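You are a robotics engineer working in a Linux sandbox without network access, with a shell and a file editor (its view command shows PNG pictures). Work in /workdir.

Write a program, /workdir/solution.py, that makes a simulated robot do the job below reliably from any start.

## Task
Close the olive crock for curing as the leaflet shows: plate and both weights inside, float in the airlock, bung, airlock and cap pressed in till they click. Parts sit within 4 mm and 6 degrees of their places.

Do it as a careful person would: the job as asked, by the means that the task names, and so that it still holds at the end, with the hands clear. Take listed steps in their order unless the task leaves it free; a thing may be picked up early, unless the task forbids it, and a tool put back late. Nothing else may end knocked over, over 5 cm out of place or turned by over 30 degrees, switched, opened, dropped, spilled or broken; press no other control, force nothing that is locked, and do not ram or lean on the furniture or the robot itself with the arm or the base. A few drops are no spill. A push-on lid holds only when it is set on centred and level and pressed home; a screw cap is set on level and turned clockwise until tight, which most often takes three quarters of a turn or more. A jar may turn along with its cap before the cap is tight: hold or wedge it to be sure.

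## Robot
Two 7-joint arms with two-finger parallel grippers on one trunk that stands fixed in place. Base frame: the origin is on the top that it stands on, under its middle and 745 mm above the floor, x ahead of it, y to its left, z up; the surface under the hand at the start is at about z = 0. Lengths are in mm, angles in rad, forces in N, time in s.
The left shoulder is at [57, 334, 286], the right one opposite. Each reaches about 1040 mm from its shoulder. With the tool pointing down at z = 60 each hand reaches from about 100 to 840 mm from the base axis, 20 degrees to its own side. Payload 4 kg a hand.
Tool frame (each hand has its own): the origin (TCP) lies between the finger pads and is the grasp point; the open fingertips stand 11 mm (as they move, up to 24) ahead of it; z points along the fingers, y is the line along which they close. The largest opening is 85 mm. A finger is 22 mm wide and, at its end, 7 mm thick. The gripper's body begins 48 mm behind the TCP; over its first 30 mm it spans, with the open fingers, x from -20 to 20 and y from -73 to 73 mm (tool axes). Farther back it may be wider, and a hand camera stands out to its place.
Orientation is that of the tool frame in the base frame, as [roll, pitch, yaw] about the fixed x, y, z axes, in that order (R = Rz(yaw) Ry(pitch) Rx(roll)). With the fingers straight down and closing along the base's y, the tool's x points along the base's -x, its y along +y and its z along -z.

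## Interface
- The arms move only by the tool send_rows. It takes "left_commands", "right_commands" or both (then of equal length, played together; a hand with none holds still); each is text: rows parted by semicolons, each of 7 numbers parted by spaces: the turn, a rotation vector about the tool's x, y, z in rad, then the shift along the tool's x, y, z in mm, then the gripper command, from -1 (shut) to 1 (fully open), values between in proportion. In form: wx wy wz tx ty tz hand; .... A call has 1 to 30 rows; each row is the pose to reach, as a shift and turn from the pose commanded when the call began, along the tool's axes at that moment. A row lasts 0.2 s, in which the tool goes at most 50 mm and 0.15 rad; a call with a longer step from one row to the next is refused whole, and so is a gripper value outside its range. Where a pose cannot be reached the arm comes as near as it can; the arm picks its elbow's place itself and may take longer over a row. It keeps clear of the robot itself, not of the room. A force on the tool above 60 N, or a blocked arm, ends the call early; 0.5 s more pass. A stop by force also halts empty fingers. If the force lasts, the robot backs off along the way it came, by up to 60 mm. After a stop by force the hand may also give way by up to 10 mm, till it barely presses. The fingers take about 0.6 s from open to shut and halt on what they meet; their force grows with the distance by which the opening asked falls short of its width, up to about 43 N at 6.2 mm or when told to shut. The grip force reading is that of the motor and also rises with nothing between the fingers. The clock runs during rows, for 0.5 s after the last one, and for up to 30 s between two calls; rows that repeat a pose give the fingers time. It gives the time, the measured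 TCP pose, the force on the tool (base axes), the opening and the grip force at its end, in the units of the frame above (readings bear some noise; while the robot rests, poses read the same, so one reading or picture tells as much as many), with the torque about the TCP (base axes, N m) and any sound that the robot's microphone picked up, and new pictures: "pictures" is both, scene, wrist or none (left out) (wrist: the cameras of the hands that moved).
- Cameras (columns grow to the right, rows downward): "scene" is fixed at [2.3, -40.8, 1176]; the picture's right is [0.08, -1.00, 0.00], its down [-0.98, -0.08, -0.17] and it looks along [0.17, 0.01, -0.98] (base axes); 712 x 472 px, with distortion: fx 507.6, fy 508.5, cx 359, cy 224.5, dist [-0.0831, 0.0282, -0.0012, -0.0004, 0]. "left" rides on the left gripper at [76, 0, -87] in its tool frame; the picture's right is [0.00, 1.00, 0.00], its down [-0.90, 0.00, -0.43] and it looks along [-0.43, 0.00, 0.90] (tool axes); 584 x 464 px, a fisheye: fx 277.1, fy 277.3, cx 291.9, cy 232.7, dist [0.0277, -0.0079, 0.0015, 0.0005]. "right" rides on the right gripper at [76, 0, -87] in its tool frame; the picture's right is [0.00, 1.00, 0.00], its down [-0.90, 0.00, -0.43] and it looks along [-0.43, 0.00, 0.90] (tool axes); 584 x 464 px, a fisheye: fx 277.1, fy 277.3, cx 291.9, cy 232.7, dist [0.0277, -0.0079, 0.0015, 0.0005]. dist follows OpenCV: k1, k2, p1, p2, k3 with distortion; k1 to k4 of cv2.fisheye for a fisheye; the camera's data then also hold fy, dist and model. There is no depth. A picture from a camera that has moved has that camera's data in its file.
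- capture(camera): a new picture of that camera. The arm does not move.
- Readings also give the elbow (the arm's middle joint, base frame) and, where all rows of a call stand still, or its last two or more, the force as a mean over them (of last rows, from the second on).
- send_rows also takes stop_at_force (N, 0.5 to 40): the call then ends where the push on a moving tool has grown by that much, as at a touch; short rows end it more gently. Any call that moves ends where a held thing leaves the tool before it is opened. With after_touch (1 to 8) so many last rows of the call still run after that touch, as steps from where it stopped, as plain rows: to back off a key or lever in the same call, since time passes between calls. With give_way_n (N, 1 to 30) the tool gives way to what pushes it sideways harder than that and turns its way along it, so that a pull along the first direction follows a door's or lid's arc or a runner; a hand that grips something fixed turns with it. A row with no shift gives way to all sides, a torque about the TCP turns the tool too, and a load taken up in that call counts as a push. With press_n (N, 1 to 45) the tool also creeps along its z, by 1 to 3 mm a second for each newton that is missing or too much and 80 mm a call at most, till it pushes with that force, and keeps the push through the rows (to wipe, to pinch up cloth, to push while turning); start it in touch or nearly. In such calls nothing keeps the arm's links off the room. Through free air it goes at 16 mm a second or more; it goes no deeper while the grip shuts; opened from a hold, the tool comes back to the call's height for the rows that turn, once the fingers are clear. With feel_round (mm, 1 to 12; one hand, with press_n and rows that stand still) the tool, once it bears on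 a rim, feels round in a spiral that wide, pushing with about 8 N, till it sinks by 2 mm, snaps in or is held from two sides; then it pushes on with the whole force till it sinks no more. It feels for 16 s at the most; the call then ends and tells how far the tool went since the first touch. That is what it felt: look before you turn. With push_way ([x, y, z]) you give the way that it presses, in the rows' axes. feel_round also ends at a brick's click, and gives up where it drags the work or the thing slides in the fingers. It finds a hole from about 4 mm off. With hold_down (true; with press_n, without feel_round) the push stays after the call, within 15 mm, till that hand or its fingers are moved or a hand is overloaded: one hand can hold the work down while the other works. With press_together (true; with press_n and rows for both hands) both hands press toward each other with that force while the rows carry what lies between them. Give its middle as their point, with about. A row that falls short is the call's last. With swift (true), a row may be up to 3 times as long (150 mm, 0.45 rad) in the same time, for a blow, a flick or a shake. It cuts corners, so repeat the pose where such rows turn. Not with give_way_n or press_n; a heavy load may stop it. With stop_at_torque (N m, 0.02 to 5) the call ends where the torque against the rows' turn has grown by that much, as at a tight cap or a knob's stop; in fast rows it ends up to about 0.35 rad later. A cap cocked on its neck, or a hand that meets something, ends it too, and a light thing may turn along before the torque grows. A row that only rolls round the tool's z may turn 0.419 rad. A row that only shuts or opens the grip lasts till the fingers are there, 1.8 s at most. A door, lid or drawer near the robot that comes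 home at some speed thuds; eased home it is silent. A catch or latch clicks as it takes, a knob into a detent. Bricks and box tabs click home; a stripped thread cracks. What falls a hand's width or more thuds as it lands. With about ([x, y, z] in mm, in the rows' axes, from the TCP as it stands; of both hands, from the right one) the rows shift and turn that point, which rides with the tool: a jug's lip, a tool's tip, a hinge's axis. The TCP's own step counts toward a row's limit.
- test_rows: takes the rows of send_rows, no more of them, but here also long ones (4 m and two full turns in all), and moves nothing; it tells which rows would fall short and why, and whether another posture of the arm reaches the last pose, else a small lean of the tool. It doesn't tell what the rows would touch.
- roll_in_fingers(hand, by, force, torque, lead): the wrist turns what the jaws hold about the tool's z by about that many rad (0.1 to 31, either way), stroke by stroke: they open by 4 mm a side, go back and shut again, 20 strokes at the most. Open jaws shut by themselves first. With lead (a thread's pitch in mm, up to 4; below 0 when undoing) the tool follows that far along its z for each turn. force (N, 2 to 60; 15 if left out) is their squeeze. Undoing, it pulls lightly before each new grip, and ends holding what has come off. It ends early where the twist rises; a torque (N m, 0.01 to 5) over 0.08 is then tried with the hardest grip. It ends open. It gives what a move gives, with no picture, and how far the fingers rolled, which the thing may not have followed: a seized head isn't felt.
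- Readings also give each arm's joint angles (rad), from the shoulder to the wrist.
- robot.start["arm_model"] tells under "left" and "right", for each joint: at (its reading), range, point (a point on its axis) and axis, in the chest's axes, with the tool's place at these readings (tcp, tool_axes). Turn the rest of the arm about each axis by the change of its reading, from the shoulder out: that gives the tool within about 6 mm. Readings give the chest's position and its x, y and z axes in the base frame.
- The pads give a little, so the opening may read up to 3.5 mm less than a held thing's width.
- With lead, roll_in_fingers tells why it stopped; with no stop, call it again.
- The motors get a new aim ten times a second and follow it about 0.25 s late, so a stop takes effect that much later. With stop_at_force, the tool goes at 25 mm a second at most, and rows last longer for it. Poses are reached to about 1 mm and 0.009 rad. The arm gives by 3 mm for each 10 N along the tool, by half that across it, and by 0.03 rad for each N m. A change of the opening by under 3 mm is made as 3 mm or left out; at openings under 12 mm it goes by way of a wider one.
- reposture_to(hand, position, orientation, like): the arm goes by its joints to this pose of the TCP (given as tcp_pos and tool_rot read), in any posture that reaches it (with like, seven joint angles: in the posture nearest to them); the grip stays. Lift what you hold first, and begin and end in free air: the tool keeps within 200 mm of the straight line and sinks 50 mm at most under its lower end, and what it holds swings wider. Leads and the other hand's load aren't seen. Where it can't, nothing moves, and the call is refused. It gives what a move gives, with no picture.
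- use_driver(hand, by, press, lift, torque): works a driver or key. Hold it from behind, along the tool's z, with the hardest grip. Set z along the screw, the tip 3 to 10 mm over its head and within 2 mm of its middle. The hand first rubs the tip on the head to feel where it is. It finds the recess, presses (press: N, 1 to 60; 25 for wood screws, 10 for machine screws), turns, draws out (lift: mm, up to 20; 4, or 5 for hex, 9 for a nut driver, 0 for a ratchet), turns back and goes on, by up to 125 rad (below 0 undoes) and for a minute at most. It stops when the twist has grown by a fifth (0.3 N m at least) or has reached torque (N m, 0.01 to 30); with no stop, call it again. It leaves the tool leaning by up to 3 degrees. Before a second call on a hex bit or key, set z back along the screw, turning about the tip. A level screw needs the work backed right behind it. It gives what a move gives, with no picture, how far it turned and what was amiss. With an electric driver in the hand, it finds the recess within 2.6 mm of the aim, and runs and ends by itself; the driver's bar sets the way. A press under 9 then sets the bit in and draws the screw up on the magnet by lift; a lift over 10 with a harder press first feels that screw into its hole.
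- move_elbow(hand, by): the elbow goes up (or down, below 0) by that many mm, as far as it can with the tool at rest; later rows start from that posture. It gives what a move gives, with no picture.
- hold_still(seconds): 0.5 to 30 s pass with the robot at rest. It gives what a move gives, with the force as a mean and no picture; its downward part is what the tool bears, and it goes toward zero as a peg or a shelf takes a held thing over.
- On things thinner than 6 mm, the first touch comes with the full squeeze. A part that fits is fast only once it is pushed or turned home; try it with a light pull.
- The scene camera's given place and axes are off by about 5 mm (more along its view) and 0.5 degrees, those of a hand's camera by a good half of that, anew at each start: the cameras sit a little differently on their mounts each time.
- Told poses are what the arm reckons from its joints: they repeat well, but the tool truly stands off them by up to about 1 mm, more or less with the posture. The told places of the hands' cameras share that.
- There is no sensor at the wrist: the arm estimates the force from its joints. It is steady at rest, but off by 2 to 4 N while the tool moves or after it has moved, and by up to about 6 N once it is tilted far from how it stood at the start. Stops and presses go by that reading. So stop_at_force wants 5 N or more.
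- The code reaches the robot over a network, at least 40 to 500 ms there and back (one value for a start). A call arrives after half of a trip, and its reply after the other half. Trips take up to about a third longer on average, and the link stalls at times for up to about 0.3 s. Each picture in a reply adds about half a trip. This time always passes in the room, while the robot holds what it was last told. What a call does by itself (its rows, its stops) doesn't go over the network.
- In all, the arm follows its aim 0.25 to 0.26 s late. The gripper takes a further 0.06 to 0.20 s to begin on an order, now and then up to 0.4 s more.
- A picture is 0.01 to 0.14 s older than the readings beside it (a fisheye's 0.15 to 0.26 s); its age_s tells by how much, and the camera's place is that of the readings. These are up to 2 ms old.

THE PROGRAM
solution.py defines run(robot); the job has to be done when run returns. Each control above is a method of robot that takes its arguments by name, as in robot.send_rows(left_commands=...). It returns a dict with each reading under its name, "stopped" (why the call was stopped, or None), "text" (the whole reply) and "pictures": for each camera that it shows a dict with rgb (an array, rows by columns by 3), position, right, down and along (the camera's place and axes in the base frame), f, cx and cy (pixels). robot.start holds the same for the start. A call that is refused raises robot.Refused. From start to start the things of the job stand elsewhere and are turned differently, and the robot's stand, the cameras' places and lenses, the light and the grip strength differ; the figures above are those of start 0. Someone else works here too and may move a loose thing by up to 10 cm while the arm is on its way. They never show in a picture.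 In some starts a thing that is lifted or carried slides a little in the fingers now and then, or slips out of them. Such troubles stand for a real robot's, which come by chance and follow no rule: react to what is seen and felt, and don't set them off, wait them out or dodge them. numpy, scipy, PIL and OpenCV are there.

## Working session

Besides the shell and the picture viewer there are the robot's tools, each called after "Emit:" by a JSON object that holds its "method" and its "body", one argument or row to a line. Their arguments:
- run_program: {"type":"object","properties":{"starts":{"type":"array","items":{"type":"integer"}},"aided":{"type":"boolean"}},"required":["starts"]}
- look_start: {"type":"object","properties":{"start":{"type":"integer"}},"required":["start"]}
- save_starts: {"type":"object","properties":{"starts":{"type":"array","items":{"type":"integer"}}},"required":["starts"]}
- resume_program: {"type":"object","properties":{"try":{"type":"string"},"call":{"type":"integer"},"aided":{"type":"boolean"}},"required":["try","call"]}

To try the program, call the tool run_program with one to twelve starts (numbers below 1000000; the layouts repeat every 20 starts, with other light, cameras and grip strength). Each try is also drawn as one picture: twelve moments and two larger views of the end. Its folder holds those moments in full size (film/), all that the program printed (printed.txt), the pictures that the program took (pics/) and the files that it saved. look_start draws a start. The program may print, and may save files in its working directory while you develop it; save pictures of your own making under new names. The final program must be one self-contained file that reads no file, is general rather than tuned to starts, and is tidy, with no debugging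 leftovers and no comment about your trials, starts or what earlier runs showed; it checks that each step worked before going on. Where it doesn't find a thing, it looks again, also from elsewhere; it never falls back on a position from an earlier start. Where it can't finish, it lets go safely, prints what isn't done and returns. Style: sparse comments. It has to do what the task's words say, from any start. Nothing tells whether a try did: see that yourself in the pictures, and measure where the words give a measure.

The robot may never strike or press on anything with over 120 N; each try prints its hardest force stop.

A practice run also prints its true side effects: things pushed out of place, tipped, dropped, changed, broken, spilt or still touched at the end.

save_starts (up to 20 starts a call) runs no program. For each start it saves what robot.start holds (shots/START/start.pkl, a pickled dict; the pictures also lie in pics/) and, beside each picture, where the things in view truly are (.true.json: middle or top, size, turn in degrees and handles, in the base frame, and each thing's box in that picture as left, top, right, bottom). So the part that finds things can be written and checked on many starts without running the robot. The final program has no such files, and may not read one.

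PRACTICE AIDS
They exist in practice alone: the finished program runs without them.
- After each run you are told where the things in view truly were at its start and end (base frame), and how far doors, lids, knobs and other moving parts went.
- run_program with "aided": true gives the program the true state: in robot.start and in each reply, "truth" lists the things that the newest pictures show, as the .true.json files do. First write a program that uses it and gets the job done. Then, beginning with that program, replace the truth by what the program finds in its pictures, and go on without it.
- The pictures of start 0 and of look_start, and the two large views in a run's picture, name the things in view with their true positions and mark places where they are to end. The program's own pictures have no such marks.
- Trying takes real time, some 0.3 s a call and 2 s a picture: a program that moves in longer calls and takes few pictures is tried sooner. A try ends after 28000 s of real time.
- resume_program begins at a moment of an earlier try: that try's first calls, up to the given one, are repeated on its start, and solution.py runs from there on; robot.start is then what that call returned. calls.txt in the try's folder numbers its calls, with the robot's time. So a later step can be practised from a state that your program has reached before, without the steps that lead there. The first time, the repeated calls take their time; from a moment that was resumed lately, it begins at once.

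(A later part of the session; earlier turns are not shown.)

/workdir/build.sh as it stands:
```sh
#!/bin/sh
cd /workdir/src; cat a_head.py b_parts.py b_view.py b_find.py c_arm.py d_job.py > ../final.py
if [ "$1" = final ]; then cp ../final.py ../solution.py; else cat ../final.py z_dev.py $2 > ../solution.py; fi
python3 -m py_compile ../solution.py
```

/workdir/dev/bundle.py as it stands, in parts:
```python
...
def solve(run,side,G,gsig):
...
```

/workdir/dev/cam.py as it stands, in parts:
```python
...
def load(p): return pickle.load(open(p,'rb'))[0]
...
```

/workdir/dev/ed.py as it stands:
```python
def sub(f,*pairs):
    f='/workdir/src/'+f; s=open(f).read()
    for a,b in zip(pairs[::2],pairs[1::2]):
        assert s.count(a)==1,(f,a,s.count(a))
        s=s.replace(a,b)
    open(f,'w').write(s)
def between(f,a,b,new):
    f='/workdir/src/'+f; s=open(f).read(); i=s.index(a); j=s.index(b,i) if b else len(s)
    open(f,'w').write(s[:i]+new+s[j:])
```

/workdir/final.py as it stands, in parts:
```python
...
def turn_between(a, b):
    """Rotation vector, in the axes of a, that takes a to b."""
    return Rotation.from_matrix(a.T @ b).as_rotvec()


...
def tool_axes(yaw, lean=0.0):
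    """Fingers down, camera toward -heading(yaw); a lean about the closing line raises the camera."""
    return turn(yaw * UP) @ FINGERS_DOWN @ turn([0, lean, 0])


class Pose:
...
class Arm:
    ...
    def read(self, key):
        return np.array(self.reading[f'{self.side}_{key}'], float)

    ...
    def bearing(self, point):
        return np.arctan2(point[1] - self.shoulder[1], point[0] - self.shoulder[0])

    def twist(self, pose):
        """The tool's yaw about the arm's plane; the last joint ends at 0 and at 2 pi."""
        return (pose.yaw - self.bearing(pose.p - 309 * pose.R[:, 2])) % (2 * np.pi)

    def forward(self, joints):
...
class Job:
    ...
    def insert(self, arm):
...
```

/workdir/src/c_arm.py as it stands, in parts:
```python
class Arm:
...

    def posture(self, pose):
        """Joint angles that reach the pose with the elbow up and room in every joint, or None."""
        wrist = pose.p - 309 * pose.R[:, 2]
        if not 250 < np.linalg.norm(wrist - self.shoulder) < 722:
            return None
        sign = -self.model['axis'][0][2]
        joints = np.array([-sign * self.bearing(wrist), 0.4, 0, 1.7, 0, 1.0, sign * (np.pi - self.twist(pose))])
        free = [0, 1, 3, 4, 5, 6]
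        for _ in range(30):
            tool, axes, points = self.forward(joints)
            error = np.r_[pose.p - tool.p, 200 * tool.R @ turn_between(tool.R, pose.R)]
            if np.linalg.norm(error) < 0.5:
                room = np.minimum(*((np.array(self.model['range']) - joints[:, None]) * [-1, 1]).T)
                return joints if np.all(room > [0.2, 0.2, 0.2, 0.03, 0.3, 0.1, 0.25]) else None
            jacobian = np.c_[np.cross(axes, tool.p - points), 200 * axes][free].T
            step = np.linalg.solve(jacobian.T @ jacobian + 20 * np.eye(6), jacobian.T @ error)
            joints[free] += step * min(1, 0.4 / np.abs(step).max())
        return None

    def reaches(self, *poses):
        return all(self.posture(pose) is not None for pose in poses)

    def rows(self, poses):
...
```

```bash
cd /workdir; cat src/d_job.py
```

```text
@dataclass(eq=False)
class Thing:
    part: Part
    pose: Pose
    quality: float = 1
    doubtful: bool = False  # it may have toppled and hasn't had a close look yet
    view: View = None       # the picture in which it was measured in its seat
    rest: Pose = None       # where it is to be laid down for a better grasp
    bumps: tuple = ()       # closing lines with which the fingers came down on something

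    @property
    def middle(self):
        return self.part.middle(self.pose)

    def overlaps(self, other):
        reach = max(28 if thing.part is WEIGHT else thing.part.radius for thing in (self, other))
        return np.linalg.norm((self.middle - other.middle)[:2]) < reach


def hand_spheres(gap):
    side = [(0, s * (gap / 2 + 8), 0, 14) for s in (-1, 1)] + [(0, s * (gap / 4 + 34), -45, 20) for s in (-1, 1)]
    back = [(0, 0, -85, 42), (0, 0, -140, 48), (0, 0, -210, 50), (0, 0, -290, 52), (76, 0, -95, 28), (55, 0, -170, 45)]
    return np.array(side + back, float)


def grasp_of(part, R, hold, floors):
    """The tool with these axes, aimed at that height of the part, as deep as the floors (normal, level) allow."""
    depth = min((hold * up[2] - level - 11 * abs(up @ R[:, 0])) / -(up @ R[:, 2]) for up, level in floors)
    return Pose(hold * UP + (min(depth, 14) - fingertip(part.width)) * R[:, 2], R)


YAWS = np.radians(np.arange(0, 360, 15))
STEEP = np.cos(np.radians(57))
STATIONS = ((300, 290, np.pi), (230, 220, 2.0), (330, 480, np.pi), (230, 220, -2.0), (300, 40, np.pi))
STEPS = (((PLATE, CROCK), (WEIGHT, PLATE), (WEIGHT, PLATE)),
         ((LID, CROCK), (BUNG, LID), (AIRLOCK, BUNG), (FLOAT, AIRLOCK), (CAP, AIRLOCK)))
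ATTEMPTS = 8


class Job:
    def __init__(self, robot):
        self.arms = Arm(robot, 'left'), Arm(robot, 'right')
        self.troubles = Trouble, robot.Refused
        self.loose, self.fitted = [], []
        self.stations = cycle(STATIONS)
        self.spare = None

    @property
    def top(self):
        return max([CROCK.height] + [thing.part.seat + thing.part.height for thing in self.fitted])

    @property
    def clear(self):
        return self.top + 100

    def park(self, arm):
        side = np.sign(arm.shoulder[1])
        aside = max([310] + [280 + side * thing.pose.p[1] for thing in self.fitted[:1]])
        arm.travel(Pose([270, side * aside, 370], tool_axes(np.pi)), self.clear)

    def look_at(self, arm, point, height, twist, back=55):
        R = tool_axes(arm.bearing(point) + twist)
        goal = Pose(point * FLAT + height * UP - back * R[:, 0], R)
        arm.rise(height)
        arm.swing(goal)
        arm.settle(goal, 3)
        return arm.look()

    def known(self, part):
        return next((thing for thing in self.loose if thing.part is part), None)

    def scan(self, view, parts, centre, reach):
        """Adds the best matches to the loose things: none that overlap, and no more than the job has."""
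        things = list(self.loose)
        for part in parts:
            tilts = part.tilts if self.fitted else (0,)
            things += [Thing(part, pose, quality, len(tilts) > 1) for tilt in tilts
                       for quality, pose in find(view, part, rest_poses(part, view.camera.p, tilt), centre, reach)
                       if pose.p[0] > 0 and quality > (0.5 if pose.p[0] < 520 else 0.75)]
        self.loose = []
        for thing in sorted(things, key=lambda thing: -thing.quality):
            others = self.loose + self.fitted
            if sum(other.part is thing.part for other in others) < thing.part.count and not any(map(thing.overlaps, others)):
                self.loose.append(thing)

    def survey(self, arm, parts, x, aside, yaw):
        y = aside * np.sign(arm.shoulder[1])
        arm.travel(Pose([x, y, 360], tool_axes(yaw)), self.clear)
        self.scan(arm.look(), parts, [300, y], 380)

    def seek(self, arm, part):
        for _ in STATIONS:
            if not self.known(part):
                self.survey(arm, [part], *next(self.stations))
        if not self.known(part):
            raise Trouble(f'the {part.name} is not to be seen')
        return self.known(part)

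    def confirm(self, view, thing, reach):
        """Updates the thing's pose; if it has gone, looks for it nearby."""
        pose = relocate(view, thing.part, thing.pose, reach)
        if pose is None:
            self.loose.remove(thing)
            self.scan(view, [thing.part], thing.middle, 130)
            raise Trouble(f'the {thing.part.name} is not where it was')
        thing.pose = pose

    def calibrate(self, arm, part):
        """Finds how the camera sits on its mount from four views of a large part."""
        thing, views, seeds = self.seek(arm, part), [], []
        for height, twist, back in ((250, 1.57, 65), (130, 1.57, 0), (130, 4.71, 0), (250, 4.71, 65)):
            views.append(self.look_at(arm, thing.pose.p, height, twist, back))
            guesses = [relocate(views[-1], part, thing.pose + rise * UP, 25, 4) for rise in (-7, 0, 7)]
            if not any(guesses):
                self.confirm(views[-1], thing, 25)
            seeds.append(max(filter(None, guesses), key=lambda pose: views[-1].agreement(part, pose)))
        guess = Pose(np.mean([seed.p for seed in seeds], 0) * FLAT + part.stands * UP, seeds[1].R)
        pose = fit(part, views, guess, (5, 5, 0, 0, 0, 0.1 * bool(part.period)),
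                   mount_spread=(3, 3, 4, 0.006, 0.006, 0.006), reaches=(3, 4, 3, 2, 2), seeds=seeds)
        if min(view.agreement(part, pose) for view in views) < 0.6:
            thing.pose = seeds[-1].at_height(part.stands)
            raise Trouble(f'the views of the {part.name} disagree')
        arm.mount, thing.pose, self.spare = views[0].mount, pose, pose.p

    def follow_crock(self, arm, base):
        """Measures a fitted thing from high above; the crock and all that is in it have moved along with it."""
        view = self.look_at(arm, base.pose.p, self.top + 130, np.clip(arm.twist(arm.pose), 1.4, 4.9))
        if arm.load:
            view.hide(arm.load.part, view.tool @ arm.held)
        pose = relocate(view, base.part, base.pose, 25, 0) or relocate(view, base.part, base.pose, 120, 0, 0.5)
        if pose is None:
            raise Trouble(f'the {base.part.name} is not to be seen')
        move = pose @ base.pose.inverse()
        for thing in self.fitted:
            thing.pose, thing.view = move @ thing.pose, view

    def clearance(self, tool, gap, target):
        """The hand's distance from the table, the robot, the other things and the leaflet's side of the table."""
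        spheres = hand_spheres(gap)
        centres = tool.place(spheres[:, :3])
        posts = [(*arm.shoulder[:2], 62, 350) for arm in self.arms] + [(20, 0, 58, 120)]
        posts += [(*thing.pose.p[:2], thing.part.radius, thing.pose.p[2] + thing.part.height)
                  for thing in self.loose + self.fitted if thing is not target and not thing.overlaps(target)]
        x, y, radius, top = np.array(posts).T
        aside = np.hypot(centres[:, :1] - x, centres[:, 1:2] - y) - radius
        room = np.hypot(np.maximum(aside, 0), np.maximum(centres[:, 2:] - top, 0)).min(1)
        walls = np.minimum(centres[2:, 2] - 5, (centres[2:] - [500, 0, 0]) @ unit(np.array([-1, 0, 0.7])))
        return min((room - spheres[:, 3]).min(), (walls - spheres[2:, 3]).min())

    def examine(self, arm, thing):
        """Finds out how a disturbed thing lies, from close views of its ends."""
        views, way = [], -heading(arm.bearing(thing.middle))
        arm.opening = 85
        for _ in range(3):
            axis = heading(thing.pose.yaw) if thing.part.swivels(thing.pose) else np.cross(way, UP)
            way = axis if axis @ way < 0 else -axis
            tools = [Pose(thing.middle, tool_axes(yaw, lean)) @ Pose([0, 0, -60])
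                     for yaw in YAWS for lean in np.arange(-0.7, 0.71, 0.1)]
            tools.sort(key=lambda tool: -unit(tool.place(arm.lens.p) - thing.middle) @ (way + UP))
            tool = next((tool for tool in tools if self.clearance(tool, 85, thing) > 15 and arm.reaches(tool)), None)
            if tool:
                arm.travel(tool, self.clear)
                views.append(arm.look())
                thing.pose = identify(views, thing.part, thing.middle) or thing.pose
        if not views or min(view.agreement(thing.part, thing.pose) for view in views) < CREDIBLE:
            self.loose.remove(thing)
            raise Trouble(f'the {thing.part.name} is not where it seemed to be')
        thing.doubtful = False

    def lying_places(self, arm, part, R):
        """Where a part that is held with these tool axes can lie so that it may be taken by its top."""
        roll = upright([0, 0, 0], -np.arctan2(R[1, 2], R[0, 2]))
        return [rest_pose(part, self.spare, 90, arm.bearing(self.spare) + yaw) @ roll
                for yaw in np.sign(arm.shoulder[1]) * np.array([1.7, 1.3, -1.7, -1.3])]

    def plan(self, arm, thing, seats):
        """The tool's pose in the part's frame, as upright as reach and neighbours allow.
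        Where no grasp lets a toppled part go to its seat, the part gets a place to be laid down first."""
        part, up, options = thing.part, thing.pose.R[2], []
        gap, below = part.width + part.play, lambda up: (up, part.lowest(up) + 2.5)
        for yaw in (0, np.pi) if part.swivels(thing.pose) else YAWS:
            for lean in np.radians(np.arange(-180, 180, 4)):
                R = tool_axes(yaw, lean)
                direct, side = np.cos(lean) > STEEP, -unit(R[:, 2] * FLAT)
                if -up @ R[:, 2] < STEEP or not direct and -side @ R[:, 2] < STEEP:
                    continue
                grasp = (grasp_of(part, R, part.hold, [below(up), (UP, part.floor)]) if direct else
                         grasp_of(part, R, part.height + part.floor - part.hold - 2.5, [below(up), below(side)]))
                tool = thing.pose @ grasp
                if np.linalg.norm(tool.p - 309 * tool.R[:, 2] - arm.shoulder) > 252:
                    tilts = np.arccos(np.clip([-tool.R[2, 2], -(UP if direct else side) @ R[:, 2]], -1, 1))
                    cost = 10 * tilts.max() + 15 * (not direct) + 0.6 * max(0, 20 - self.clearance(tool, gap, thing))
                    cost += 0.3 * abs(abs(arm.twist(tool) - np.pi) - 1.4) + 0.02 * max(0, tool.place(arm.lens.p)[0] - 440)
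                    options.append((cost + sum(5 * (line @ tool.R[:, 1]) ** 2 for line in thing.bumps), grasp, direct))
        for _, grasp, direct in sorted(options, key=lambda option: option[0]):
            tool = thing.pose @ grasp
            if arm.reaches(tool, tool + 100 * UP):
                for goal in seats if direct else self.lying_places(arm, part, grasp.R):
                    if self.clearance(goal @ grasp, gap, Thing(part, goal)) > 10 and arm.reaches(goal @ grasp):
                        thing.rest = None if direct else goal
                        return grasp
        raise Trouble(f'the {part.name} is out of reach')

    def fetch(self, arm, thing, grasp):
        part, views = thing.part, []
        arm.opening = part.width + part.play
        arm.travel(thing.pose @ grasp + 100 * UP, self.clear)
        views.append(arm.look())
        self.confirm(views[0], thing, 25)
        for height, depth in ((90, 55), (35, 35)):
            expected = thing.pose
            arm.settle(expected @ grasp + height * UP, 1)
            blocked = arm.lower(depth, 10) and arm.pose.p[2] > (expected @ grasp).p[2] + height - depth + 2
            views.append(arm.look())
            self.confirm(views[-1], thing, 12)
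            if thing.pose.apart(expected) > 4:
                raise Trouble(f'the {part.name} has shifted')
            if blocked:
                thing.bumps += (arm.pose.R[:, 1],)
                raise Trouble(f'the fingers did not get round the {part.name}')
            thing.pose = fit(part, views[-2:], thing.pose, (2, 2, 2, 0, 0, 0.05 * part.swivels(thing.pose)))
        arm.settle(thing.pose @ grasp, 0.6)
        arm.set_fingers(part.squeeze)
        if not arm.holds(part):
            raise Trouble(f'the fingers missed the {part.name}')
        self.loose.remove(thing)
        arm.load = thing
        arm.taken = arm.held = Pose((arm.pose.inverse() @ thing.pose).p * [1, 0, 1], grasp.R.T)
        arm.glide(arm.pose + 30 * UP, 10)

    def track(self, arm):
        """Looks how the load sits in the fingers now."""
        view, part = arm.look(), arm.load.part
        if not arm.holds(part):
            raise Trouble(f'the {part.name} has slipped out')
        merit = lambda held: view.agreement(part, view.tool @ held) - 0.1 * (np.linalg.norm(held.p - arm.held.p) > 2)
        refine = lambda held: view.tool.inverse() @ fit(part, [view], view.tool @ held, (0.4, 0.5, 2, 0, 0, 0), view.tool.R)
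        slid = max((arm.taken + [0, 0, slide] for slide in range(-8, 15)), key=merit)
        held = max(refine(arm.held), refine(slid), key=merit)
        if merit(held) > 0.35:
            arm.held = held
        view.hide(part, view.tool @ arm.held)
        return view

    def sight(self, part, goal, held):
        """Where the camera sees the seat past the load."""
        tool = goal.at_height(self.top + 30) @ held.inverse()
        camera = tool.place([76, 0, -87])
        angle = np.radians(-8 if part in (PLATE, LID) else 5)
        ray = tool.R @ [-np.sin(angle), 0, np.cos(angle)]
        return tool + (goal.p - camera - ray * (self.top - camera[2]) / ray[2]) * FLAT

    def seats(self, arm, part, base):
        """The poses in which the part counts as fitted."""
        centre = base.pose.at_height(part.seat)
        if part is WEIGHT:
            seats = [centre @ upright([0, 0, 0], yaw) @ Pose([0, 32, 0]) for yaw in (0, np.pi)]
            return [seat for seat in seats if not any(t.part is WEIGHT and t.pose.apart(seat) < 20 for t in self.fitted)]
        yaws = (np.pi / 2, -np.pi / 2) if part is PLATE else YAWS
        return [upright(centre.p, arm.bearing(centre.p) + yaw) for yaw in yaws]

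    def aim(self, arm, base):
        """Carries the load to just over its seat; gives the seat."""
        part, grasp = arm.load.part, arm.held.inverse()
        options = [seat for seat in self.seats(arm, part, base) if self.clearance(seat @ grasp, 85, base) > 5
                   and arm.reaches(seat @ grasp, self.sight(part, seat, arm.held))]
        if not options:
            raise Trouble(f'the seat of the {part.name} is out of reach')
        goal = min(options, key=lambda seat: abs(arm.twist(seat @ grasp) - np.clip(arm.twist(arm.pose), 1.4, 4.9)))
        sight = self.sight(part, goal, arm.held)
        arm.rise(sight.p[2])
        arm.swing(sight)
        arm.settle(sight, 2)
        view, before = self.track(arm), base.pose
        for thing in self.fitted:
            if thing.part is WEIGHT and base.part is PLATE:
                view.hide(WEIGHT, thing.pose)
        seen = relocate(view, base.part, before, 20, 0, 0)
        if seen and seen.apart(before) < 4:
            base.pose = fit(base.part, [base.view, view], before, (2, 2, 0, 0, 0, 0))
        else:
            self.follow_crock(arm, base)
            if base.pose.apart(before) > 4:
                raise Trouble('the crock has moved')
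            arm.swing(sight)
        goal = base.pose @ before.inverse() @ goal
        arm.glide((goal @ arm.held.inverse()).at_height(sight.p[2]), 20)
        for _ in range(2):
            arm.settle(goal.at_height(self.top + 9) @ arm.held.inverse(), 1)
            held = arm.held
            self.track(arm)
            if np.linalg.norm(arm.held.p - held.p) < 1.5:
                break
        arm.settle(goal.at_height(self.top + 3) @ arm.held.inverse())
        return goal

    def insert(self, arm):
        part = arm.load.part
        foot = lambda: (arm.pose @ arm.held).p[2]
        if part is FLOAT:   # the fingers don't fit into the airlock, so the float sinks the rest of the way
            if arm.lower(foot() + part.floor - self.top - 1.5, 7):
                raise Trouble('the float caught on the airlock')
            return
        arm.lower(foot() - part.seat + 10, 7)
        if abs(foot() - part.seat) > 3.5:
            self.track(arm)
        if foot() - part.seat > 3.5 and part is not WEIGHT:
            arm.push(10, feel_round=3)
            self.track(arm)
        if foot() - part.seat > 3.5:
            raise Trouble(f'the {part.name} did not go in')

    def release(self, arm):
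        part = arm.load.part
        arm.set_fingers(part.width + part.play)
        arm.load = None
        arm.glide(arm.pose + 40 * UP, 12)

    def press(self, arm, part, goal):
        arm.opening = part.tips
        top = part.seat + part.height
        arm.settle(Pose(goal.p * FLAT + (top + 10 + fingertip(part.tips)) * UP, tool_axes(arm.pose.yaw)), 0.6)
        arm.lower(14, 6)
        for force in (15, 25, 35, 45):
            if not arm.clicked:
                arm.push(force)
        for _ in range(4):
            if not arm.clicked and arm.read('contact_force')[2] < 53:
                arm.send(arm.line(arm.pose + -2.5 * UP, 1.3))
        for _ in range(2):
            arm.send(arm.line(arm.pose + 20 * UP, 10))

    def inspect(self, arm, part, goal):
        """Looks at the part in its seat, if need be from two sides; one that sits badly counts as loose again."""
        twist, seen = arm.twist(arm.pose), None
        for twist in (twist, twist + 1.5 * np.sign(np.pi - twist)):
            view = self.look_at(arm, self.fitted[0].pose.p, max(self.top, part.seat + part.height) + 80, twist)
            pose = relocate(view, part, goal, 15, 0)
            if pose and pose.apart(goal) < 3 and abs(wrap(pose.yaw - goal.yaw)) < 0.07:
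                return Thing(part, pose, view=view)
            seen = pose or seen
        if seen:
            self.loose.insert(0, Thing(part, seen))
        raise Trouble(f'the {part.name} is not in its place')

    def place(self, arm, part, base):
        if arm.load is None:
            thing = self.seek(arm, part)
            if thing.doubtful:
                self.examine(arm, thing)
            self.fetch(arm, thing, self.plan(arm, thing, self.seats(arm, part, base)))
        if arm.load.rest:
            self.set_down(arm, arm.load.rest)
            raise Trouble(f'the {part.name} had to be laid down for a better grasp')
        goal = self.aim(arm, base)
        arm.clicked = False
        self.insert(arm)
        self.release(arm)
        for _ in range(3):
            if part.tips:
                self.press(arm, part, goal)
            thing = self.inspect(arm, part, goal)
            if arm.clicked or not part.tips:
                self.fitted.append(thing)
                return
        self.loose.insert(0, thing)
        raise Trouble(f'the {part.name} did not click')

    def recover(self, arm):
        if arm.load and not arm.holds(arm.load.part):
            arm.load = None
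        if arm.load is None and arm.opening < arm.gap + 3:
            arm.set_fingers(min(arm.gap + 15, 85))
        arm.rise(self.clear)

    def persist(self, arm, step, *arguments):
        for attempt in range(ATTEMPTS):
            try:
                if attempt:
                    self.recover(arm)
                return step(arm, *arguments)
            except self.troubles as trouble:
                print(trouble)
        raise Trouble('too many attempts')

    def set_down(self, arm, rest):
        tool = rest @ arm.held.inverse()
        arm.rise(160)
        arm.swing(tool.at_height(arm.pose.p[2]))
        arm.settle(tool + 20 * UP, 1)
        arm.lower(30, 6)
        self.loose.insert(0, Thing(arm.load.part, arm.pose @ arm.held))
        self.release(arm)

    def withdraw(self, arm):
        self.recover(arm)
        if arm.load:
            self.set_down(arm, arm.load.pose)
        self.park(arm)

    def assemble(self):
        station = next(self.stations)
        for arm in reversed(self.arms):
            self.persist(arm, self.survey, (OPEN_CROCK, LID, PLATE, WEIGHT, CAP, FLOAT, AIRLOCK, BUNG), *station)
        found = self.persist(self.arms[0], self.seek, OPEN_CROCK)
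        self.loose.remove(found)
        self.fitted.append(Thing(CROCK, found.pose.at_height(0)))
        for steps in STEPS:
            first = self.known(steps[0][0])
            arm, other = self.arms if first is None or first.pose.p[1] > 0 else self.arms[::-1]
            self.persist(other, self.park)
            self.persist(arm, self.calibrate, steps[0][0])
            self.persist(arm, self.follow_crock, self.fitted[0])
            for part, base in steps:
                self.persist(arm, self.place, part, next(thing for thing in self.fitted if thing.part is base))


def run(robot):
    job = Job(robot)
    try:
        job.assemble()
    except Trouble:
        parts = [part.name for steps in STEPS for part, _ in steps]
        print('Not fitted:', ', '.join(parts[len(job.fitted[1:]):]))
    for arm in job.arms:
        with suppress(Trouble):
            job.persist(arm, job.withdraw)
```

```bash
cd /workdir; cat src/z_dev.py src/x_lay.py dev/data.py; python3 - <<'E'
import pickle,numpy as np
d=pickle.load(open('shots/1/start.pkl','rb')); d=d[0] if isinstance(d,(list,tuple)) else d
m=d['arm_model']['right']
for k in m: print(k,np.round(np.array(m[k]),3).tolist())
E
ls runs | tail -30
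```

```text
import inspect as _inspect, json as _json, sys as _sys, traceback as _tb
_LOG, _T = [], {'truth': None}
_NAME = {'crock': 'olive crock', 'plate': 'pressing plate', 'weight': 'half-moon weight', 'lid': 'crock lid', 'bung': 'rubber bung', 'airlock': 'airlock body', 'float': 'airlock float', 'cap': 'airlock cap'}


def _true(part, near):
    ts = [t for t in _T['truth'] or [] if t['name'] == _NAME[part.name]]
    if not ts:
        return ''
    mid = near.place([0, 2.6 * (part is WEIGHT), part.height / 2])
    t = min(ts, key=lambda t: np.linalg.norm(np.array(t['centre']) - mid))
    d = mid - [*t['centre'][:2], sum(t['foot_top_z']) / 2]
    return f"err={d.round(1).tolist()}" + (f" yaw={np.degrees(wrap((near.yaw - np.radians(t['yaw'])) * 2) / 2):.1f}" if part.period else '') + (f" TILT={t['tilt']}" if t['tilt'] > 1 else '')


def _look(self):
    reply = self.robot.capture(camera=self.side)
    picture = reply['pictures'][self.side]
    view = View(picture, self.mount, camera_of(picture) @ self.lens.inverse(), self.gap)
    stack = [f for f in _inspect.stack()[1:8] if not f.function.startswith('_')]
    part = next((f.frame.f_locals['part'].name for f in stack if 'part' in f.frame.f_locals), '')
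    tag = '<'.join([f.function for f in stack if f.function != 'look_at'][:2])
    _T['truth'] = reply.get('truth')
    _LOG.append(dict(tag=tag + ' ' + part, side=self.side, p=view.tool.p.tolist(), R=view.tool.R.tolist(), gap=self.gap, truth=reply.get('truth'), clock=self.reading['clock'],
                     mount=[self.mount.p.tolist(), self.mount.R.tolist()], held=self.load and [self.held.p.tolist(), self.held.R.tolist()]))
    _json.dump(_LOG, open('log.json', 'w'))
    view.number = len(_LOG) - 1
    return view


def _wrap(owner, name, after):
    inner = getattr(owner, name) if owner else globals()[name]

    def _outer(*a, **k):
        result = inner(*a, **k)
        after(result, *a, **k)
        return result
    setattr(owner, name, _outer) if owner else globals().__setitem__(name, _outer)


def _sent(stopped, arm, poses, **o):
    odd = [l[:140] for l in arm.reading['text'].split('\n') if not l.startswith(('clock', 'left_', 'right_', 'chest')) and 'joints allow' not in l]
    o.pop('push_way', None)
    if odd or o:
        print(f"  {arm.reading['clock']:6.1f} {arm.side} {o or ''} p={arm.pose.p.round(1).tolist()} F={arm.read('contact_force').tolist()} gap={arm.gap}", odd or '')


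Arm.look = _look
_wrap(Arm, 'send', _sent)
_wrap(None, 'find', lambda r, view, part, poses, centre, reach, rise=3: (r or reach < 200 and reach != 20 or poses[0].p[2] > 50) and print(f"   find #{view.number} {part.name} t{np.degrees(poses[0].tilt):.0f} r{reach}:", '; '.join(f"{q:.2f} {p.p.round(1).tolist()} {_true(part, p)}" for q, p in r)))
_wrap(Job, 'calibrate', lambda r, job, arm, part: print('  mount', arm.side, arm.mount.p.round(2), np.degrees(turn_between(np.eye(3), arm.mount.R)).round(2)))
_wrap(Job, 'plan', lambda g, job, arm, thing, goals: print(f"{arm.reading['clock']:6.1f} PLAN {thing.part.name} at {thing.pose.p.round().tolist()} tilt {np.degrees(thing.pose.tilt):.0f} lean {np.degrees(np.arctan2(g.R[2, 0], -g.R[2, 2])):.0f} relay {thing.rest is not None} twist {arm.twist(thing.pose @ g):.2f} room {job.clearance(thing.pose @ g, thing.part.width + thing.part.play, thing):.0f}"))
_wrap(Job, 'fetch', lambda r, job, arm, thing, grasp: print(f"   held {arm.held.p.round(1).tolist()} gap {arm.gap} from {arm.load.pose.p.round(1).tolist()} {_true(thing.part, arm.load.pose)}"))
_wrap(Job, 'track', lambda v, job, arm: print(f"   track #{v.number} {arm.held.p.round(1).tolist()} foot-seat {(arm.pose @ arm.held).p[2] - arm.load.part.seat:.1f} gap {arm.gap} {_true(arm.load.part, v.tool @ arm.held)}"))
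_wrap(Job, 'inspect', lambda r, job, arm, part, goal: print(f"{arm.reading['clock']:6.1f} DONE {part.name} off {(r.pose.p - goal.p).round(1).tolist()}"))
_wrap(Job, 'insert', lambda r, job, arm: print(f"   inserted foot-seat {(arm.pose @ arm.held).p[2] - arm.load.part.seat:.1f}"))
_wrap(None, 'identify', lambda r, views, part, at: print('  identify', len(views), r and f"tilt {np.degrees(r.tilt):.0f} yaw {np.degrees(r.yaw):.0f} {[round(float(v.agreement(part, r)), 2) for v in views]} {_true(part, r)}"))
_run = run


def run(robot):
    _sys.stdout = open('out.txt', 'w', buffering=1)
    try:
        _run(robot)
    except Exception:
        _tb.print_exc(file=_sys.stdout)
    _sys.stdout = _sys.__stdout__
    print(''.join(l for l in open('out.txt') if not l.startswith(' ') and not l[:4].strip().replace('.', '').isdigit())[-500:])


def _assemble(self):
    arm = self.arms[1]
    self.survey(arm, (LID, CAP, FLOAT, AIRLOCK, BUNG), *STATIONS[0])
    self.calibrate(arm, LID)
    y0 = self.known(LID).pose.p[1]
    self.fitted.append(Thing(CROCK, Pose([375, y0 + 300, 0])))
    spots = {BUNG: [200, y0 + 110, 0], AIRLOCK: [240, y0 - 110, 5], FLOAT: [240, y0 - 160, 5], CAP: [450, y0 + 40, 5]}
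    spots = {BUNG: [170, y0 + 20, 0], AIRLOCK: [380, y0 - 105, 5], FLOAT: [255, y0 - 130, 5], CAP: [455, y0 + 20, 5]}
    for part in (CAP, FLOAT, AIRLOCK, BUNG):
        thing = self.known(part)
        self.persist(arm, lambda arm: self.fetch(arm, self.known(part), self.plan(arm, self.known(part), [Pose([400, -200, 100], turn(a * UP)) for a in range(6)])))
        at = np.array(spots[part], float)
        tilt = {CAP: 1.95, FLOAT: 1.2, AIRLOCK: 1.25, BUNG: 1.5}[part]
        arm.rise(200)
        for yaw in np.arange(0, 6.28, 0.3):
            tool = Pose(at + 110 * UP, tool_axes(yaw, tilt))
            if arm.reaches(tool) and (tool.p - 200 * tool.R[:, 2])[0] < 420 and abs(arm.twist(Pose(tool.p, tool_axes(yaw))) - np.pi) < 1.6:
                break
        else:
            print('no tilt for', part.name)
            tool = Pose(at + 110 * UP, tool_axes(arm.pose.yaw, 0.9))
        try:
            arm.swing(Pose(at + 200 * UP, tool_axes(tool.yaw)))
            arm.glide(tool + 90 * UP)
            arm.glide(tool + -(0 if part is CAP else 35) * UP)
        except Trouble as t:
            print(t)
        arm.set_fingers(85)
        arm.load = None
        arm.glide(arm.pose + 100 * UP)
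        arm.glide(Pose(arm.pose.p, tool_axes(tool.yaw)))
        arm.look()
        t = next((t for t in _T['truth'] if t['name'] == _NAME[part.name]), None)
        print('LAID', t)
        if t:
            for h, twist, back in ((200, 1.57, 55), (130, 1.57, 0), (110, 3.14, -20), (130, 4.71, 0), (110, 4.71, -50)):
                try:
                    self.look_at(arm, np.array(t['centre']), h, twist, back)
                except Trouble as e:
                    print(e)


Job.assemble = _assemble
import sys,json,glob,os
sys.path.insert(0,'/workdir/dev')
from cam import *
from fitdev import loadpng
def records(run):
    log=json.load(open(run+'/log.json'))
    files={c:[f for f in sorted(glob.glob(f'{run}/pics/*_{c}.png')) if not os.path.basename(f).startswith('000_')] for c in ('left','right')}
    n={'left':0,'right':0}
    for r in log:
        r['file']=files[r['side']][n[r['side']]]; n[r['side']]+=1; r['run']=run
    return log
def pic(r): return loadpng(r['file'])
at [-0.045, 0.379, -0.705, 1.592, 0.254, 1.265, 2.439]
range [[-3.054, 3.054], [-2.199, 2.199], [-3.054, 3.054], [0.035, 2.531], [-3.054, 3.054], [-2.042, 2.042], [-3.054, 3.054]]
point [[60.0, -330.0, -128.3], [59.8, -335.4, 0.0], [137.2, -345.2, 195.5], [211.2, -343.7, 392.5], [359.4, -210.4, 331.3], [436.5, -145.1, 299.3], [436.3, -144.9, 131.9]]
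axis [[0.0, 0.0, 1.0], [0.045, 0.999, 0.0], [-0.369, 0.017, -0.929], [-0.567, 0.788, 0.239], [-0.728, -0.615, 0.301], [-0.645, 0.764, 0.0], [0.0, -0.0, 1.0]]
006_start0
007_start0
008_start11
009_start0
009_start2
010_start1
010_start10
010_start13
010_start3
010_start4
010_start5
010_start6
010_start7
010_start8
010_start9
011_start13
012_start13
013_start6
014_start6
015_start20
015_start21
015_start22
015_start23
015_start24
015_start25
016_start41
016_start42
016_start46
017_start43
017_start45Traceback (most recent call last):
    return bound(*args, **kwds)
numpy._core._exceptions._UFuncOutputCastingError: Cannot cast ufunc 'multiply' output from dtype('float64') to dtype('bool') with casting rule 'same_kind'

During handling of the above exception, another exception occurred:

Traceback (most recent call last):
  File "<stdin>", line 4, in <module>
numpy._core._exceptions._UFuncOutputCastingError: Cannot cast ufunc 'multiply' output from dtype('float64') to dtype('bool') with casting rule 'same_kind'
```

View /workdir/start0/pics/000_scene.png

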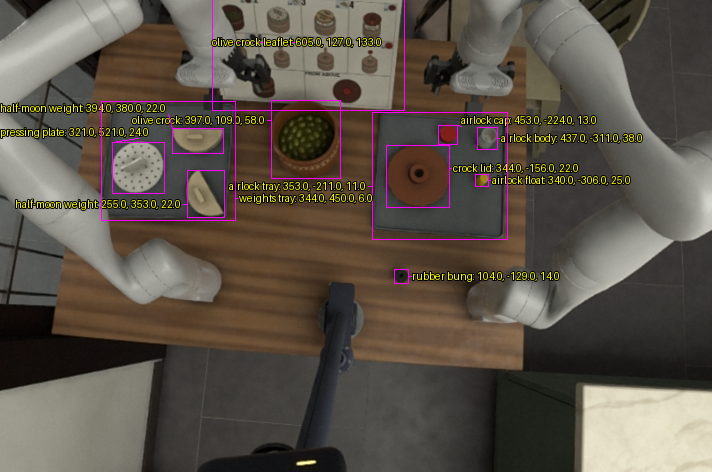

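```bash
cd /workdir; cat > dev/iktest.py <<'E'
import sys,pickle,time; sys.path.insert(0,'/workdir')
exec(open('/workdir/final.py').read())
class Rb:
    class Refused(Exception): pass
    def __init__(s,n):
        d=pickle.load(open(f'/workdir/shots/{n}/start.pkl','rb')); s.start=d[0] if isinstance(d,(list,tuple)) else d
arm=Arm(Rb(1),'right')
def ik(self,pose,j3):
    wrist = pose.p - 309 * pose.R[:, 2]
    sign = -self.model['axis'][0][2]
    joints = np.array([-sign * self.bearing(wrist), 0.4, j3, 1.7, 0, 1.0, sign * (np.pi - self.twist(pose))])
    free = [0, 1, 3, 4, 5, 6]
    for _ in range(60):
        tool, axes, points = self.forward(joints)
        error = np.r_[pose.p - tool.p, 200 * tool.R @ turn_between(tool.R, pose.R)]
        if np.linalg.norm(error) < 0.5: return joints
        jacobian = np.c_[np.cross(axes, tool.p - points), 200 * axes][free].T
        step = np.linalg.solve(jacobian.T @ jacobian + 20 * np.eye(6), jacobian.T @ error)
        joints[free] += step * min(1, 0.4 / np.abs(step).max())
np.set_printoptions(precision=2,suppress=True,linewidth=200)
for at,lean in (([345,-303,25],45),([375,-100,160],45),([375,-100,160],75)):
  print(at,lean)
  at=np.array(at,float)
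  for w in range(-150,151,30):
    pose=Pose(at,tool_axes(arm.bearing(at)+np.radians(w),np.radians(lean)))
    print(w,f'{np.linalg.norm(pose.p-309*pose.R[:,2]-arm.shoulder):.0f}',*[ik(arm,pose,j) for j in (-.7,0,.7)])
E
python3 dev/iktest.py
```

```text
[345, -303, 25] 45
-150 152 [-1.18  1.38 -0.7   2.83 -3.02  0.96  4.69] [-0.76  1.2   0.    2.84 -2.31  1.23  4.1 ] [-0.34  1.31  0.7   2.86 -1.85  1.71  3.81]
-120 262 [-1.24  1.07 -0.7   2.45 -1.31  0.14  3.23] [-0.73  0.89  0.    2.47 -1.49  0.74  3.45] [-0.22  1.02  0.7   2.49 -1.48  1.33  3.5 ]
-90 363 [-1.05  1.05 -0.7   2.13 -0.07  0.59  2.23] [-0.56  0.87  0.    2.15 -0.83  0.86  3.02] [-0.07  1.    0.7   2.17 -1.12  1.33  3.36]
-60 440 [-0.81  1.08 -0.7   1.87  0.14  0.98  2.29] [-0.36  0.92  0.    1.89 -0.47  1.07  2.93] [ 0.1   1.04  0.7   1.9  -0.86  1.42  3.37]
-30 490 [-0.55  1.12 -0.7   1.69  0.3   1.26  2.45] [-0.13  0.97  0.    1.71 -0.22  1.24  3.  ] [ 0.29  1.08  0.7   1.73 -0.65  1.46  3.48]
0 506 [-0.31  1.14 -0.7   1.62  0.48  1.42 -3.65] [ 0.09  0.99  0.    1.64  0.    1.3  -3.14] [ 0.51  1.1   0.7   1.66 -0.45  1.42 -2.63]
30 490 [-0.1   1.12 -0.7   1.69  0.67  1.47 -3.49] [ 0.32  0.97  0.    1.71  0.22  1.24 -3.  ] [ 0.75  1.08  0.7   1.73 -0.28  1.25 -2.45]
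60 440 [ 0.09  1.08 -0.7   1.87  0.89  1.42 -3.38] [ 0.54  0.92  0.    1.89  0.47  1.07 -2.93] [ 1.    1.04  0.7   1.9  -0.1   0.98 -2.31]
90 363 [ 0.26  1.05 -0.7   2.13  1.15  1.35 -3.37] [ 0.74  0.87  0.    2.15  0.83  0.86 -3.01] [ 1.24  1.    0.7   2.17  0.12  0.59 -2.25]
120 262 [ 0.4   1.07 -0.7   2.45  1.5   1.36 -3.5 ] [ 0.91  0.89  0.    2.47  1.5   0.75 -3.45] [ 1.42  1.02  0.7   2.49  1.37  0.16 -3.26]
150 152 [ 0.51  1.38 -0.7   2.82  1.88  1.76 -3.8 ] [ 0.94  1.2   0.    2.84  2.32  1.24 -4.09] [ 1.35  1.31  0.7   2.86  3.    0.96 -4.64]
[375, -100, 160] 45
-150 247 [-0.42  0.45 -0.7   2.5  -2.04  0.4   2.98] [ 0.13  0.35  0.    2.52 -1.83  0.68  2.76] [ 0.67  0.4   0.7   2.54 -1.73  0.95  2.68]
-120 351 [-0.48  0.6  -0.7   2.17 -0.77  0.61  2.21] [ 0.03  0.48  0.    2.19 -1.09  0.92  2.54] [ 0.55  0.55  0.7   2.21 -1.23  1.25  2.69]
-90 456 [-0.33  0.77 -0.7   1.81 -0.31  1.02  2.12] [ 0.12  0.64  0.    1.83 -0.71  1.23  2.53] [ 0.57  0.72  0.7   1.85 -0.97  1.53  2.8 ]
-60 542 [-0.12  0.91 -0.7   1.48 -0.07  1.41  2.24] [ 0.27  0.78  0.    1.5  -0.46  1.52  2.64] [ 0.66  0.87  0.7   1.52 -0.77  1.76  2.98]
-30 597 [ 0.12  1.01 -0.7   1.25  0.14  1.72  2.47] [ 0.44  0.89  0.    1.26 -0.24  1.74  2.86] [ 0.78  0.97  0.7   1.28 -0.57  1.9   3.22]
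0 615 [ 0.32  1.04 -0.7   1.15  0.36  1.89 -3.52] [ 0.63  0.93  0.    1.17  0.    1.83 -3.14] [ 0.95  1.01  0.7   1.19 -0.35  1.89 -2.76]
30 597 [ 0.49  1.01 -0.7   1.24  0.59  1.9  -3.22] [ 0.81  0.89  0.    1.26  0.24  1.74 -2.85] [ 1.16  0.97  0.7   1.28 -0.12  1.72 -2.47]
60 542 [ 0.61  0.91 -0.7   1.48  0.79  1.77 -2.98] [ 0.99  0.78  0.    1.5   0.47  1.52 -2.64] [ 1.39  0.87  0.7   1.52  0.09  1.41 -2.25]
90 456 [ 0.69  0.77 -0.7   1.81  0.99  1.54 -2.8 ] [ 1.14  0.64  0.    1.83  0.71  1.23 -2.52] [ 1.6   0.72  0.7   1.85  0.34  1.02 -2.13]
120 351 [ 0.71  0.6  -0.7   2.17  1.26  1.27 -2.7 ] [ 1.22  0.48  0.    2.19  1.09  0.92 -2.53] [ 1.73  0.55  0.7   2.2   0.81  0.63 -2.23]
150 247 [ 0.58  0.45 -0.7   2.5   1.75  0.97 -2.67] [ 1.13  0.35  0.    2.52  1.84  0.67 -2.76] [ 1.67  0.4   0.7   2.54  2.04  0.42 -2.95]
[375, -100, 160] 75
-150 204 [-0.72  1.19 -0.7   2.64 -2.18  0.86  3.97] [-0.23  1.    0.    2.66 -1.87  1.44  3.65] [ 0.27  1.13  0.7   2.68 -1.69  2.03  3.52]
-120 356 [-0.69  1.06 -0.7   2.15 -0.96  0.81  2.76] [-0.2   0.88  0.    2.17 -1.25  1.34  3.05] [ 0.3   1.01  0.7   2.19 -1.36  1.89  3.2 ]
-90 493 [-0.44  1.14 -0.7   1.68 -0.47  1.27  2.36] [-0.03  0.98  0.    1.7  -0.87  1.61  2.78] [ 0.4   1.09  0.7   1.71 -1.13  2.05  3.06]
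-60 600 [-0.14  1.26 -0.7   1.23 -0.23  1.76  2.3 ] [ 0.18  1.13  0.    1.25 -0.62  1.95  2.71] [ 0.51  1.22  0.7   1.27 -0.93  2.26  3.06]
-30 667 [ 0.17  1.37 -0.7   0.86 -0.01  2.19  2.42] [ 0.4   1.27  0.    0.88 -0.37  2.26  2.82] [ 0.65  1.33  0.7   0.9  -0.69  2.43  3.22]
0 690 [ 0.44  1.42 -0.7   0.69  0.34  2.45  2.74] [0.63 1.34 0.   0.71 0.   2.41 3.14] [ 0.83  1.39  0.7   0.73 -0.32  2.45  3.56]
30 667 [ 0.63  1.37 -0.7   0.86  0.71  2.43 -3.21] [ 0.85  1.27  0.    0.88  0.38  2.26 -2.82] [ 1.1   1.33  0.7   0.89  0.03  2.2  -2.41]
60 600 [ 0.76  1.26 -0.7   1.23  0.95  2.26 -3.06] [ 1.08  1.13  0.    1.25  0.63  1.95 -2.71] [ 1.41  1.22  0.7   1.27  0.25  1.76 -2.3 ]
90 493 [ 0.87  1.14 -0.7   1.68  1.15  2.05 -3.06] [ 1.28  0.98  0.    1.69  0.88  1.6  -2.77] [ 1.71  1.09  0.7   1.71  0.49  1.28 -2.37]
120 356 [ 0.96  1.06 -0.7   2.15  1.39  1.9  -3.2 ] [ 1.45  0.88  0.    2.17  1.25  1.34 -3.05] [ 1.95  1.01  0.7   2.19  0.99  0.82 -2.77]
150 204 [ 0.98  1.19 -0.7   2.64  1.72  2.07 -3.52] [ 1.48  1.    0.    2.66  1.87  1.44 -3.65] [ 1.97  1.13  0.7   2.68  2.19  0.89 -3.93]
```

```bash
cd /workdir; python3 - <<'E'
import sys; sys.path.insert(0,'dev')
from ed import *
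between('c_arm.py','    def posture(self, pose):','    def reaches(','''    def posture(self, pose):
        """Joint angles that reach the pose with the elbow up and room in every joint, or None."""
        wrist = pose.p - 309 * pose.R[:, 2]
        if not 250 < np.linalg.norm(wrist - self.shoulder) < 722:
            return None
        sign, free = -self.model['axis'][0][2], [0, 1, 3, 4, 5, 6]
        for elbow in (0, 0.6, -0.6):
            joints = np.array([-sign * self.bearing(wrist), 0.4, elbow, 1.7, 0, 1.0, sign * (np.pi - self.twist(pose))])
            for _ in range(20):
                tool, axes, points = self.forward(joints)
                error = np.r_[pose.p - tool.p, 200 * tool.R @ turn_between(tool.R, pose.R)]
                if np.linalg.norm(error) < 0.5:
                    room = np.minimum(*((np.array(self.model['range']) - joints[:, None]) * [-1, 1]).T)
                    if np.all(room > [0.2, 0.2, 0.2, 0.03, 0.3, 0.1, 0.4 if elbow else 0.25]):
                        return joints
                    break
                jacobian = np.c_[np.cross(axes, tool.p - points), 200 * axes][free].T
                step = np.linalg.solve(jacobian.T @ jacobian + 20 * np.eye(6), jacobian.T @ error)
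                joints[free] += step * min(1, 0.4 / np.abs(step).max())
        return None

''')
sub('d_job.py','15 * (not direct)','30 * (not direct)')
E
./build.sh; time python3 dev/plantest.py 1 80
```

```text
bung [ 151. -308.] t61 y119: [tilt 53 lean 8 room -20] 0.0s
airlock [ 406. -311.] t180 y231: [tilt 44 lean -136 room 20] UNREACHABLE 0.1s
bung [ 100. -107.] t90 y184: [tilt 42 lean 48 room -10] 0.0s
bung [ 190. -155.] t180 y170: [tilt 48 lean -132 room 34] [tilt 54 lean -56 room -22] 0.2s
bung [ 189. -283.] t90 y131: [tilt 50 lean 40 room -1] 0.0s
cap [ 413. -341.] t180 y264: [tilt 44 lean -136 room 36] [tilt 44 lean -132 room 16] [tilt 34 lean -56 room -4] 0.2s
float [ 394. -497.] t180 y359: [tilt 48 lean -132 room 35] [tilt 54 lean 56 room -6] 0.2s
bung [  56. -160.] t90 y131: [tilt 34 lean -56 room -6] 0.0s
bung [ 168. -300.] t61 y264: [tilt 57 lean 4 room -20] 0.0s
bung [ 165. -244.] t180 y12: [tilt 48 lean -132 room 22] UNREACHABLE 0.2s
airlock [ 413. -339.] t180 y343: [tilt 44 lean -136 room 23] UNREACHABLE 0.1s
airlock [ 469. -553.] t180 y139: [tilt 44 lean -136 room 37] UNREACHABLE 0.1s
bung [ 164. -476.] t180 y333: [tilt 48 lean -132 room 34] [tilt 54 lean -124 room -5] 0.2s
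bung [ 152. -178.] t180 y50: [tilt 40 lean 140 room 21] UNREACHABLE 0.2s
bung [ 146. -103.] t180 y290: [tilt 48 lean -132 room 28] UNREACHABLE 0.1s
bung [ 165. -396.] t180 y185: [tilt 40 lean 140 room 21] [tilt 44 lean -56 room -7] 0.2s
bung [  53. -158.] t180 y127: [tilt 48 lean -132 room 34] [tilt 54 lean -124 room -5] 0.1s
float [ 306. -448.] t180 y94: [tilt 56 lean -124 room 28] [tilt 56 lean -128 room -6] 0.6s
bung [  29. -176.] t90 y80: [tilt 34 lean 56 room -28] 0.1s
cap [ 493. -146.] t180 y112: [tilt 40 lean 140 room 20] [tilt 54 lean 56 room -1] 0.1s
bung [ 152. -187.] t180 y259: [tilt 48 lean -132 room 34] UNREACHABLE 0.1s
float [ 436. -459.] t180 y325: [tilt 48 lean -132 room 35] UNREACHABLE 0.1s
bung [ 107. -488.] t180 y95: [tilt 48 lean -132 room 34] UNREACHABLE 0.2s
('airlock', 0) {'ok0': 5}
('airlock', 90) {'ok0': 1}
('airlock', 180) {'fail': 3, 'ok1': 2}
('bung', 0) {'ok0': 9}
('bung', 61) {'tight': 2, 'ok0': 9, 'ok1': 2}
('bung', 90) {'ok1': 4, 'tight': 4, 'ok0': 5}
('bung', 180) {'tight': 4, 'fail': 5, 'ok1': 2}
('cap', 0) {'ok0': 5}
('cap', 90) {'ok0': 3, 'ok1': 1}
('cap', 180) {'tight': 2}
('float', 0) {'ok0': 6}
('float', 90) {'ok0': 1}
('float', 180) {'tight': 2, 'ok1': 2, 'fail': 1}
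real	0m7.996s
user	0m8.043s
sys	0m0.087s
```

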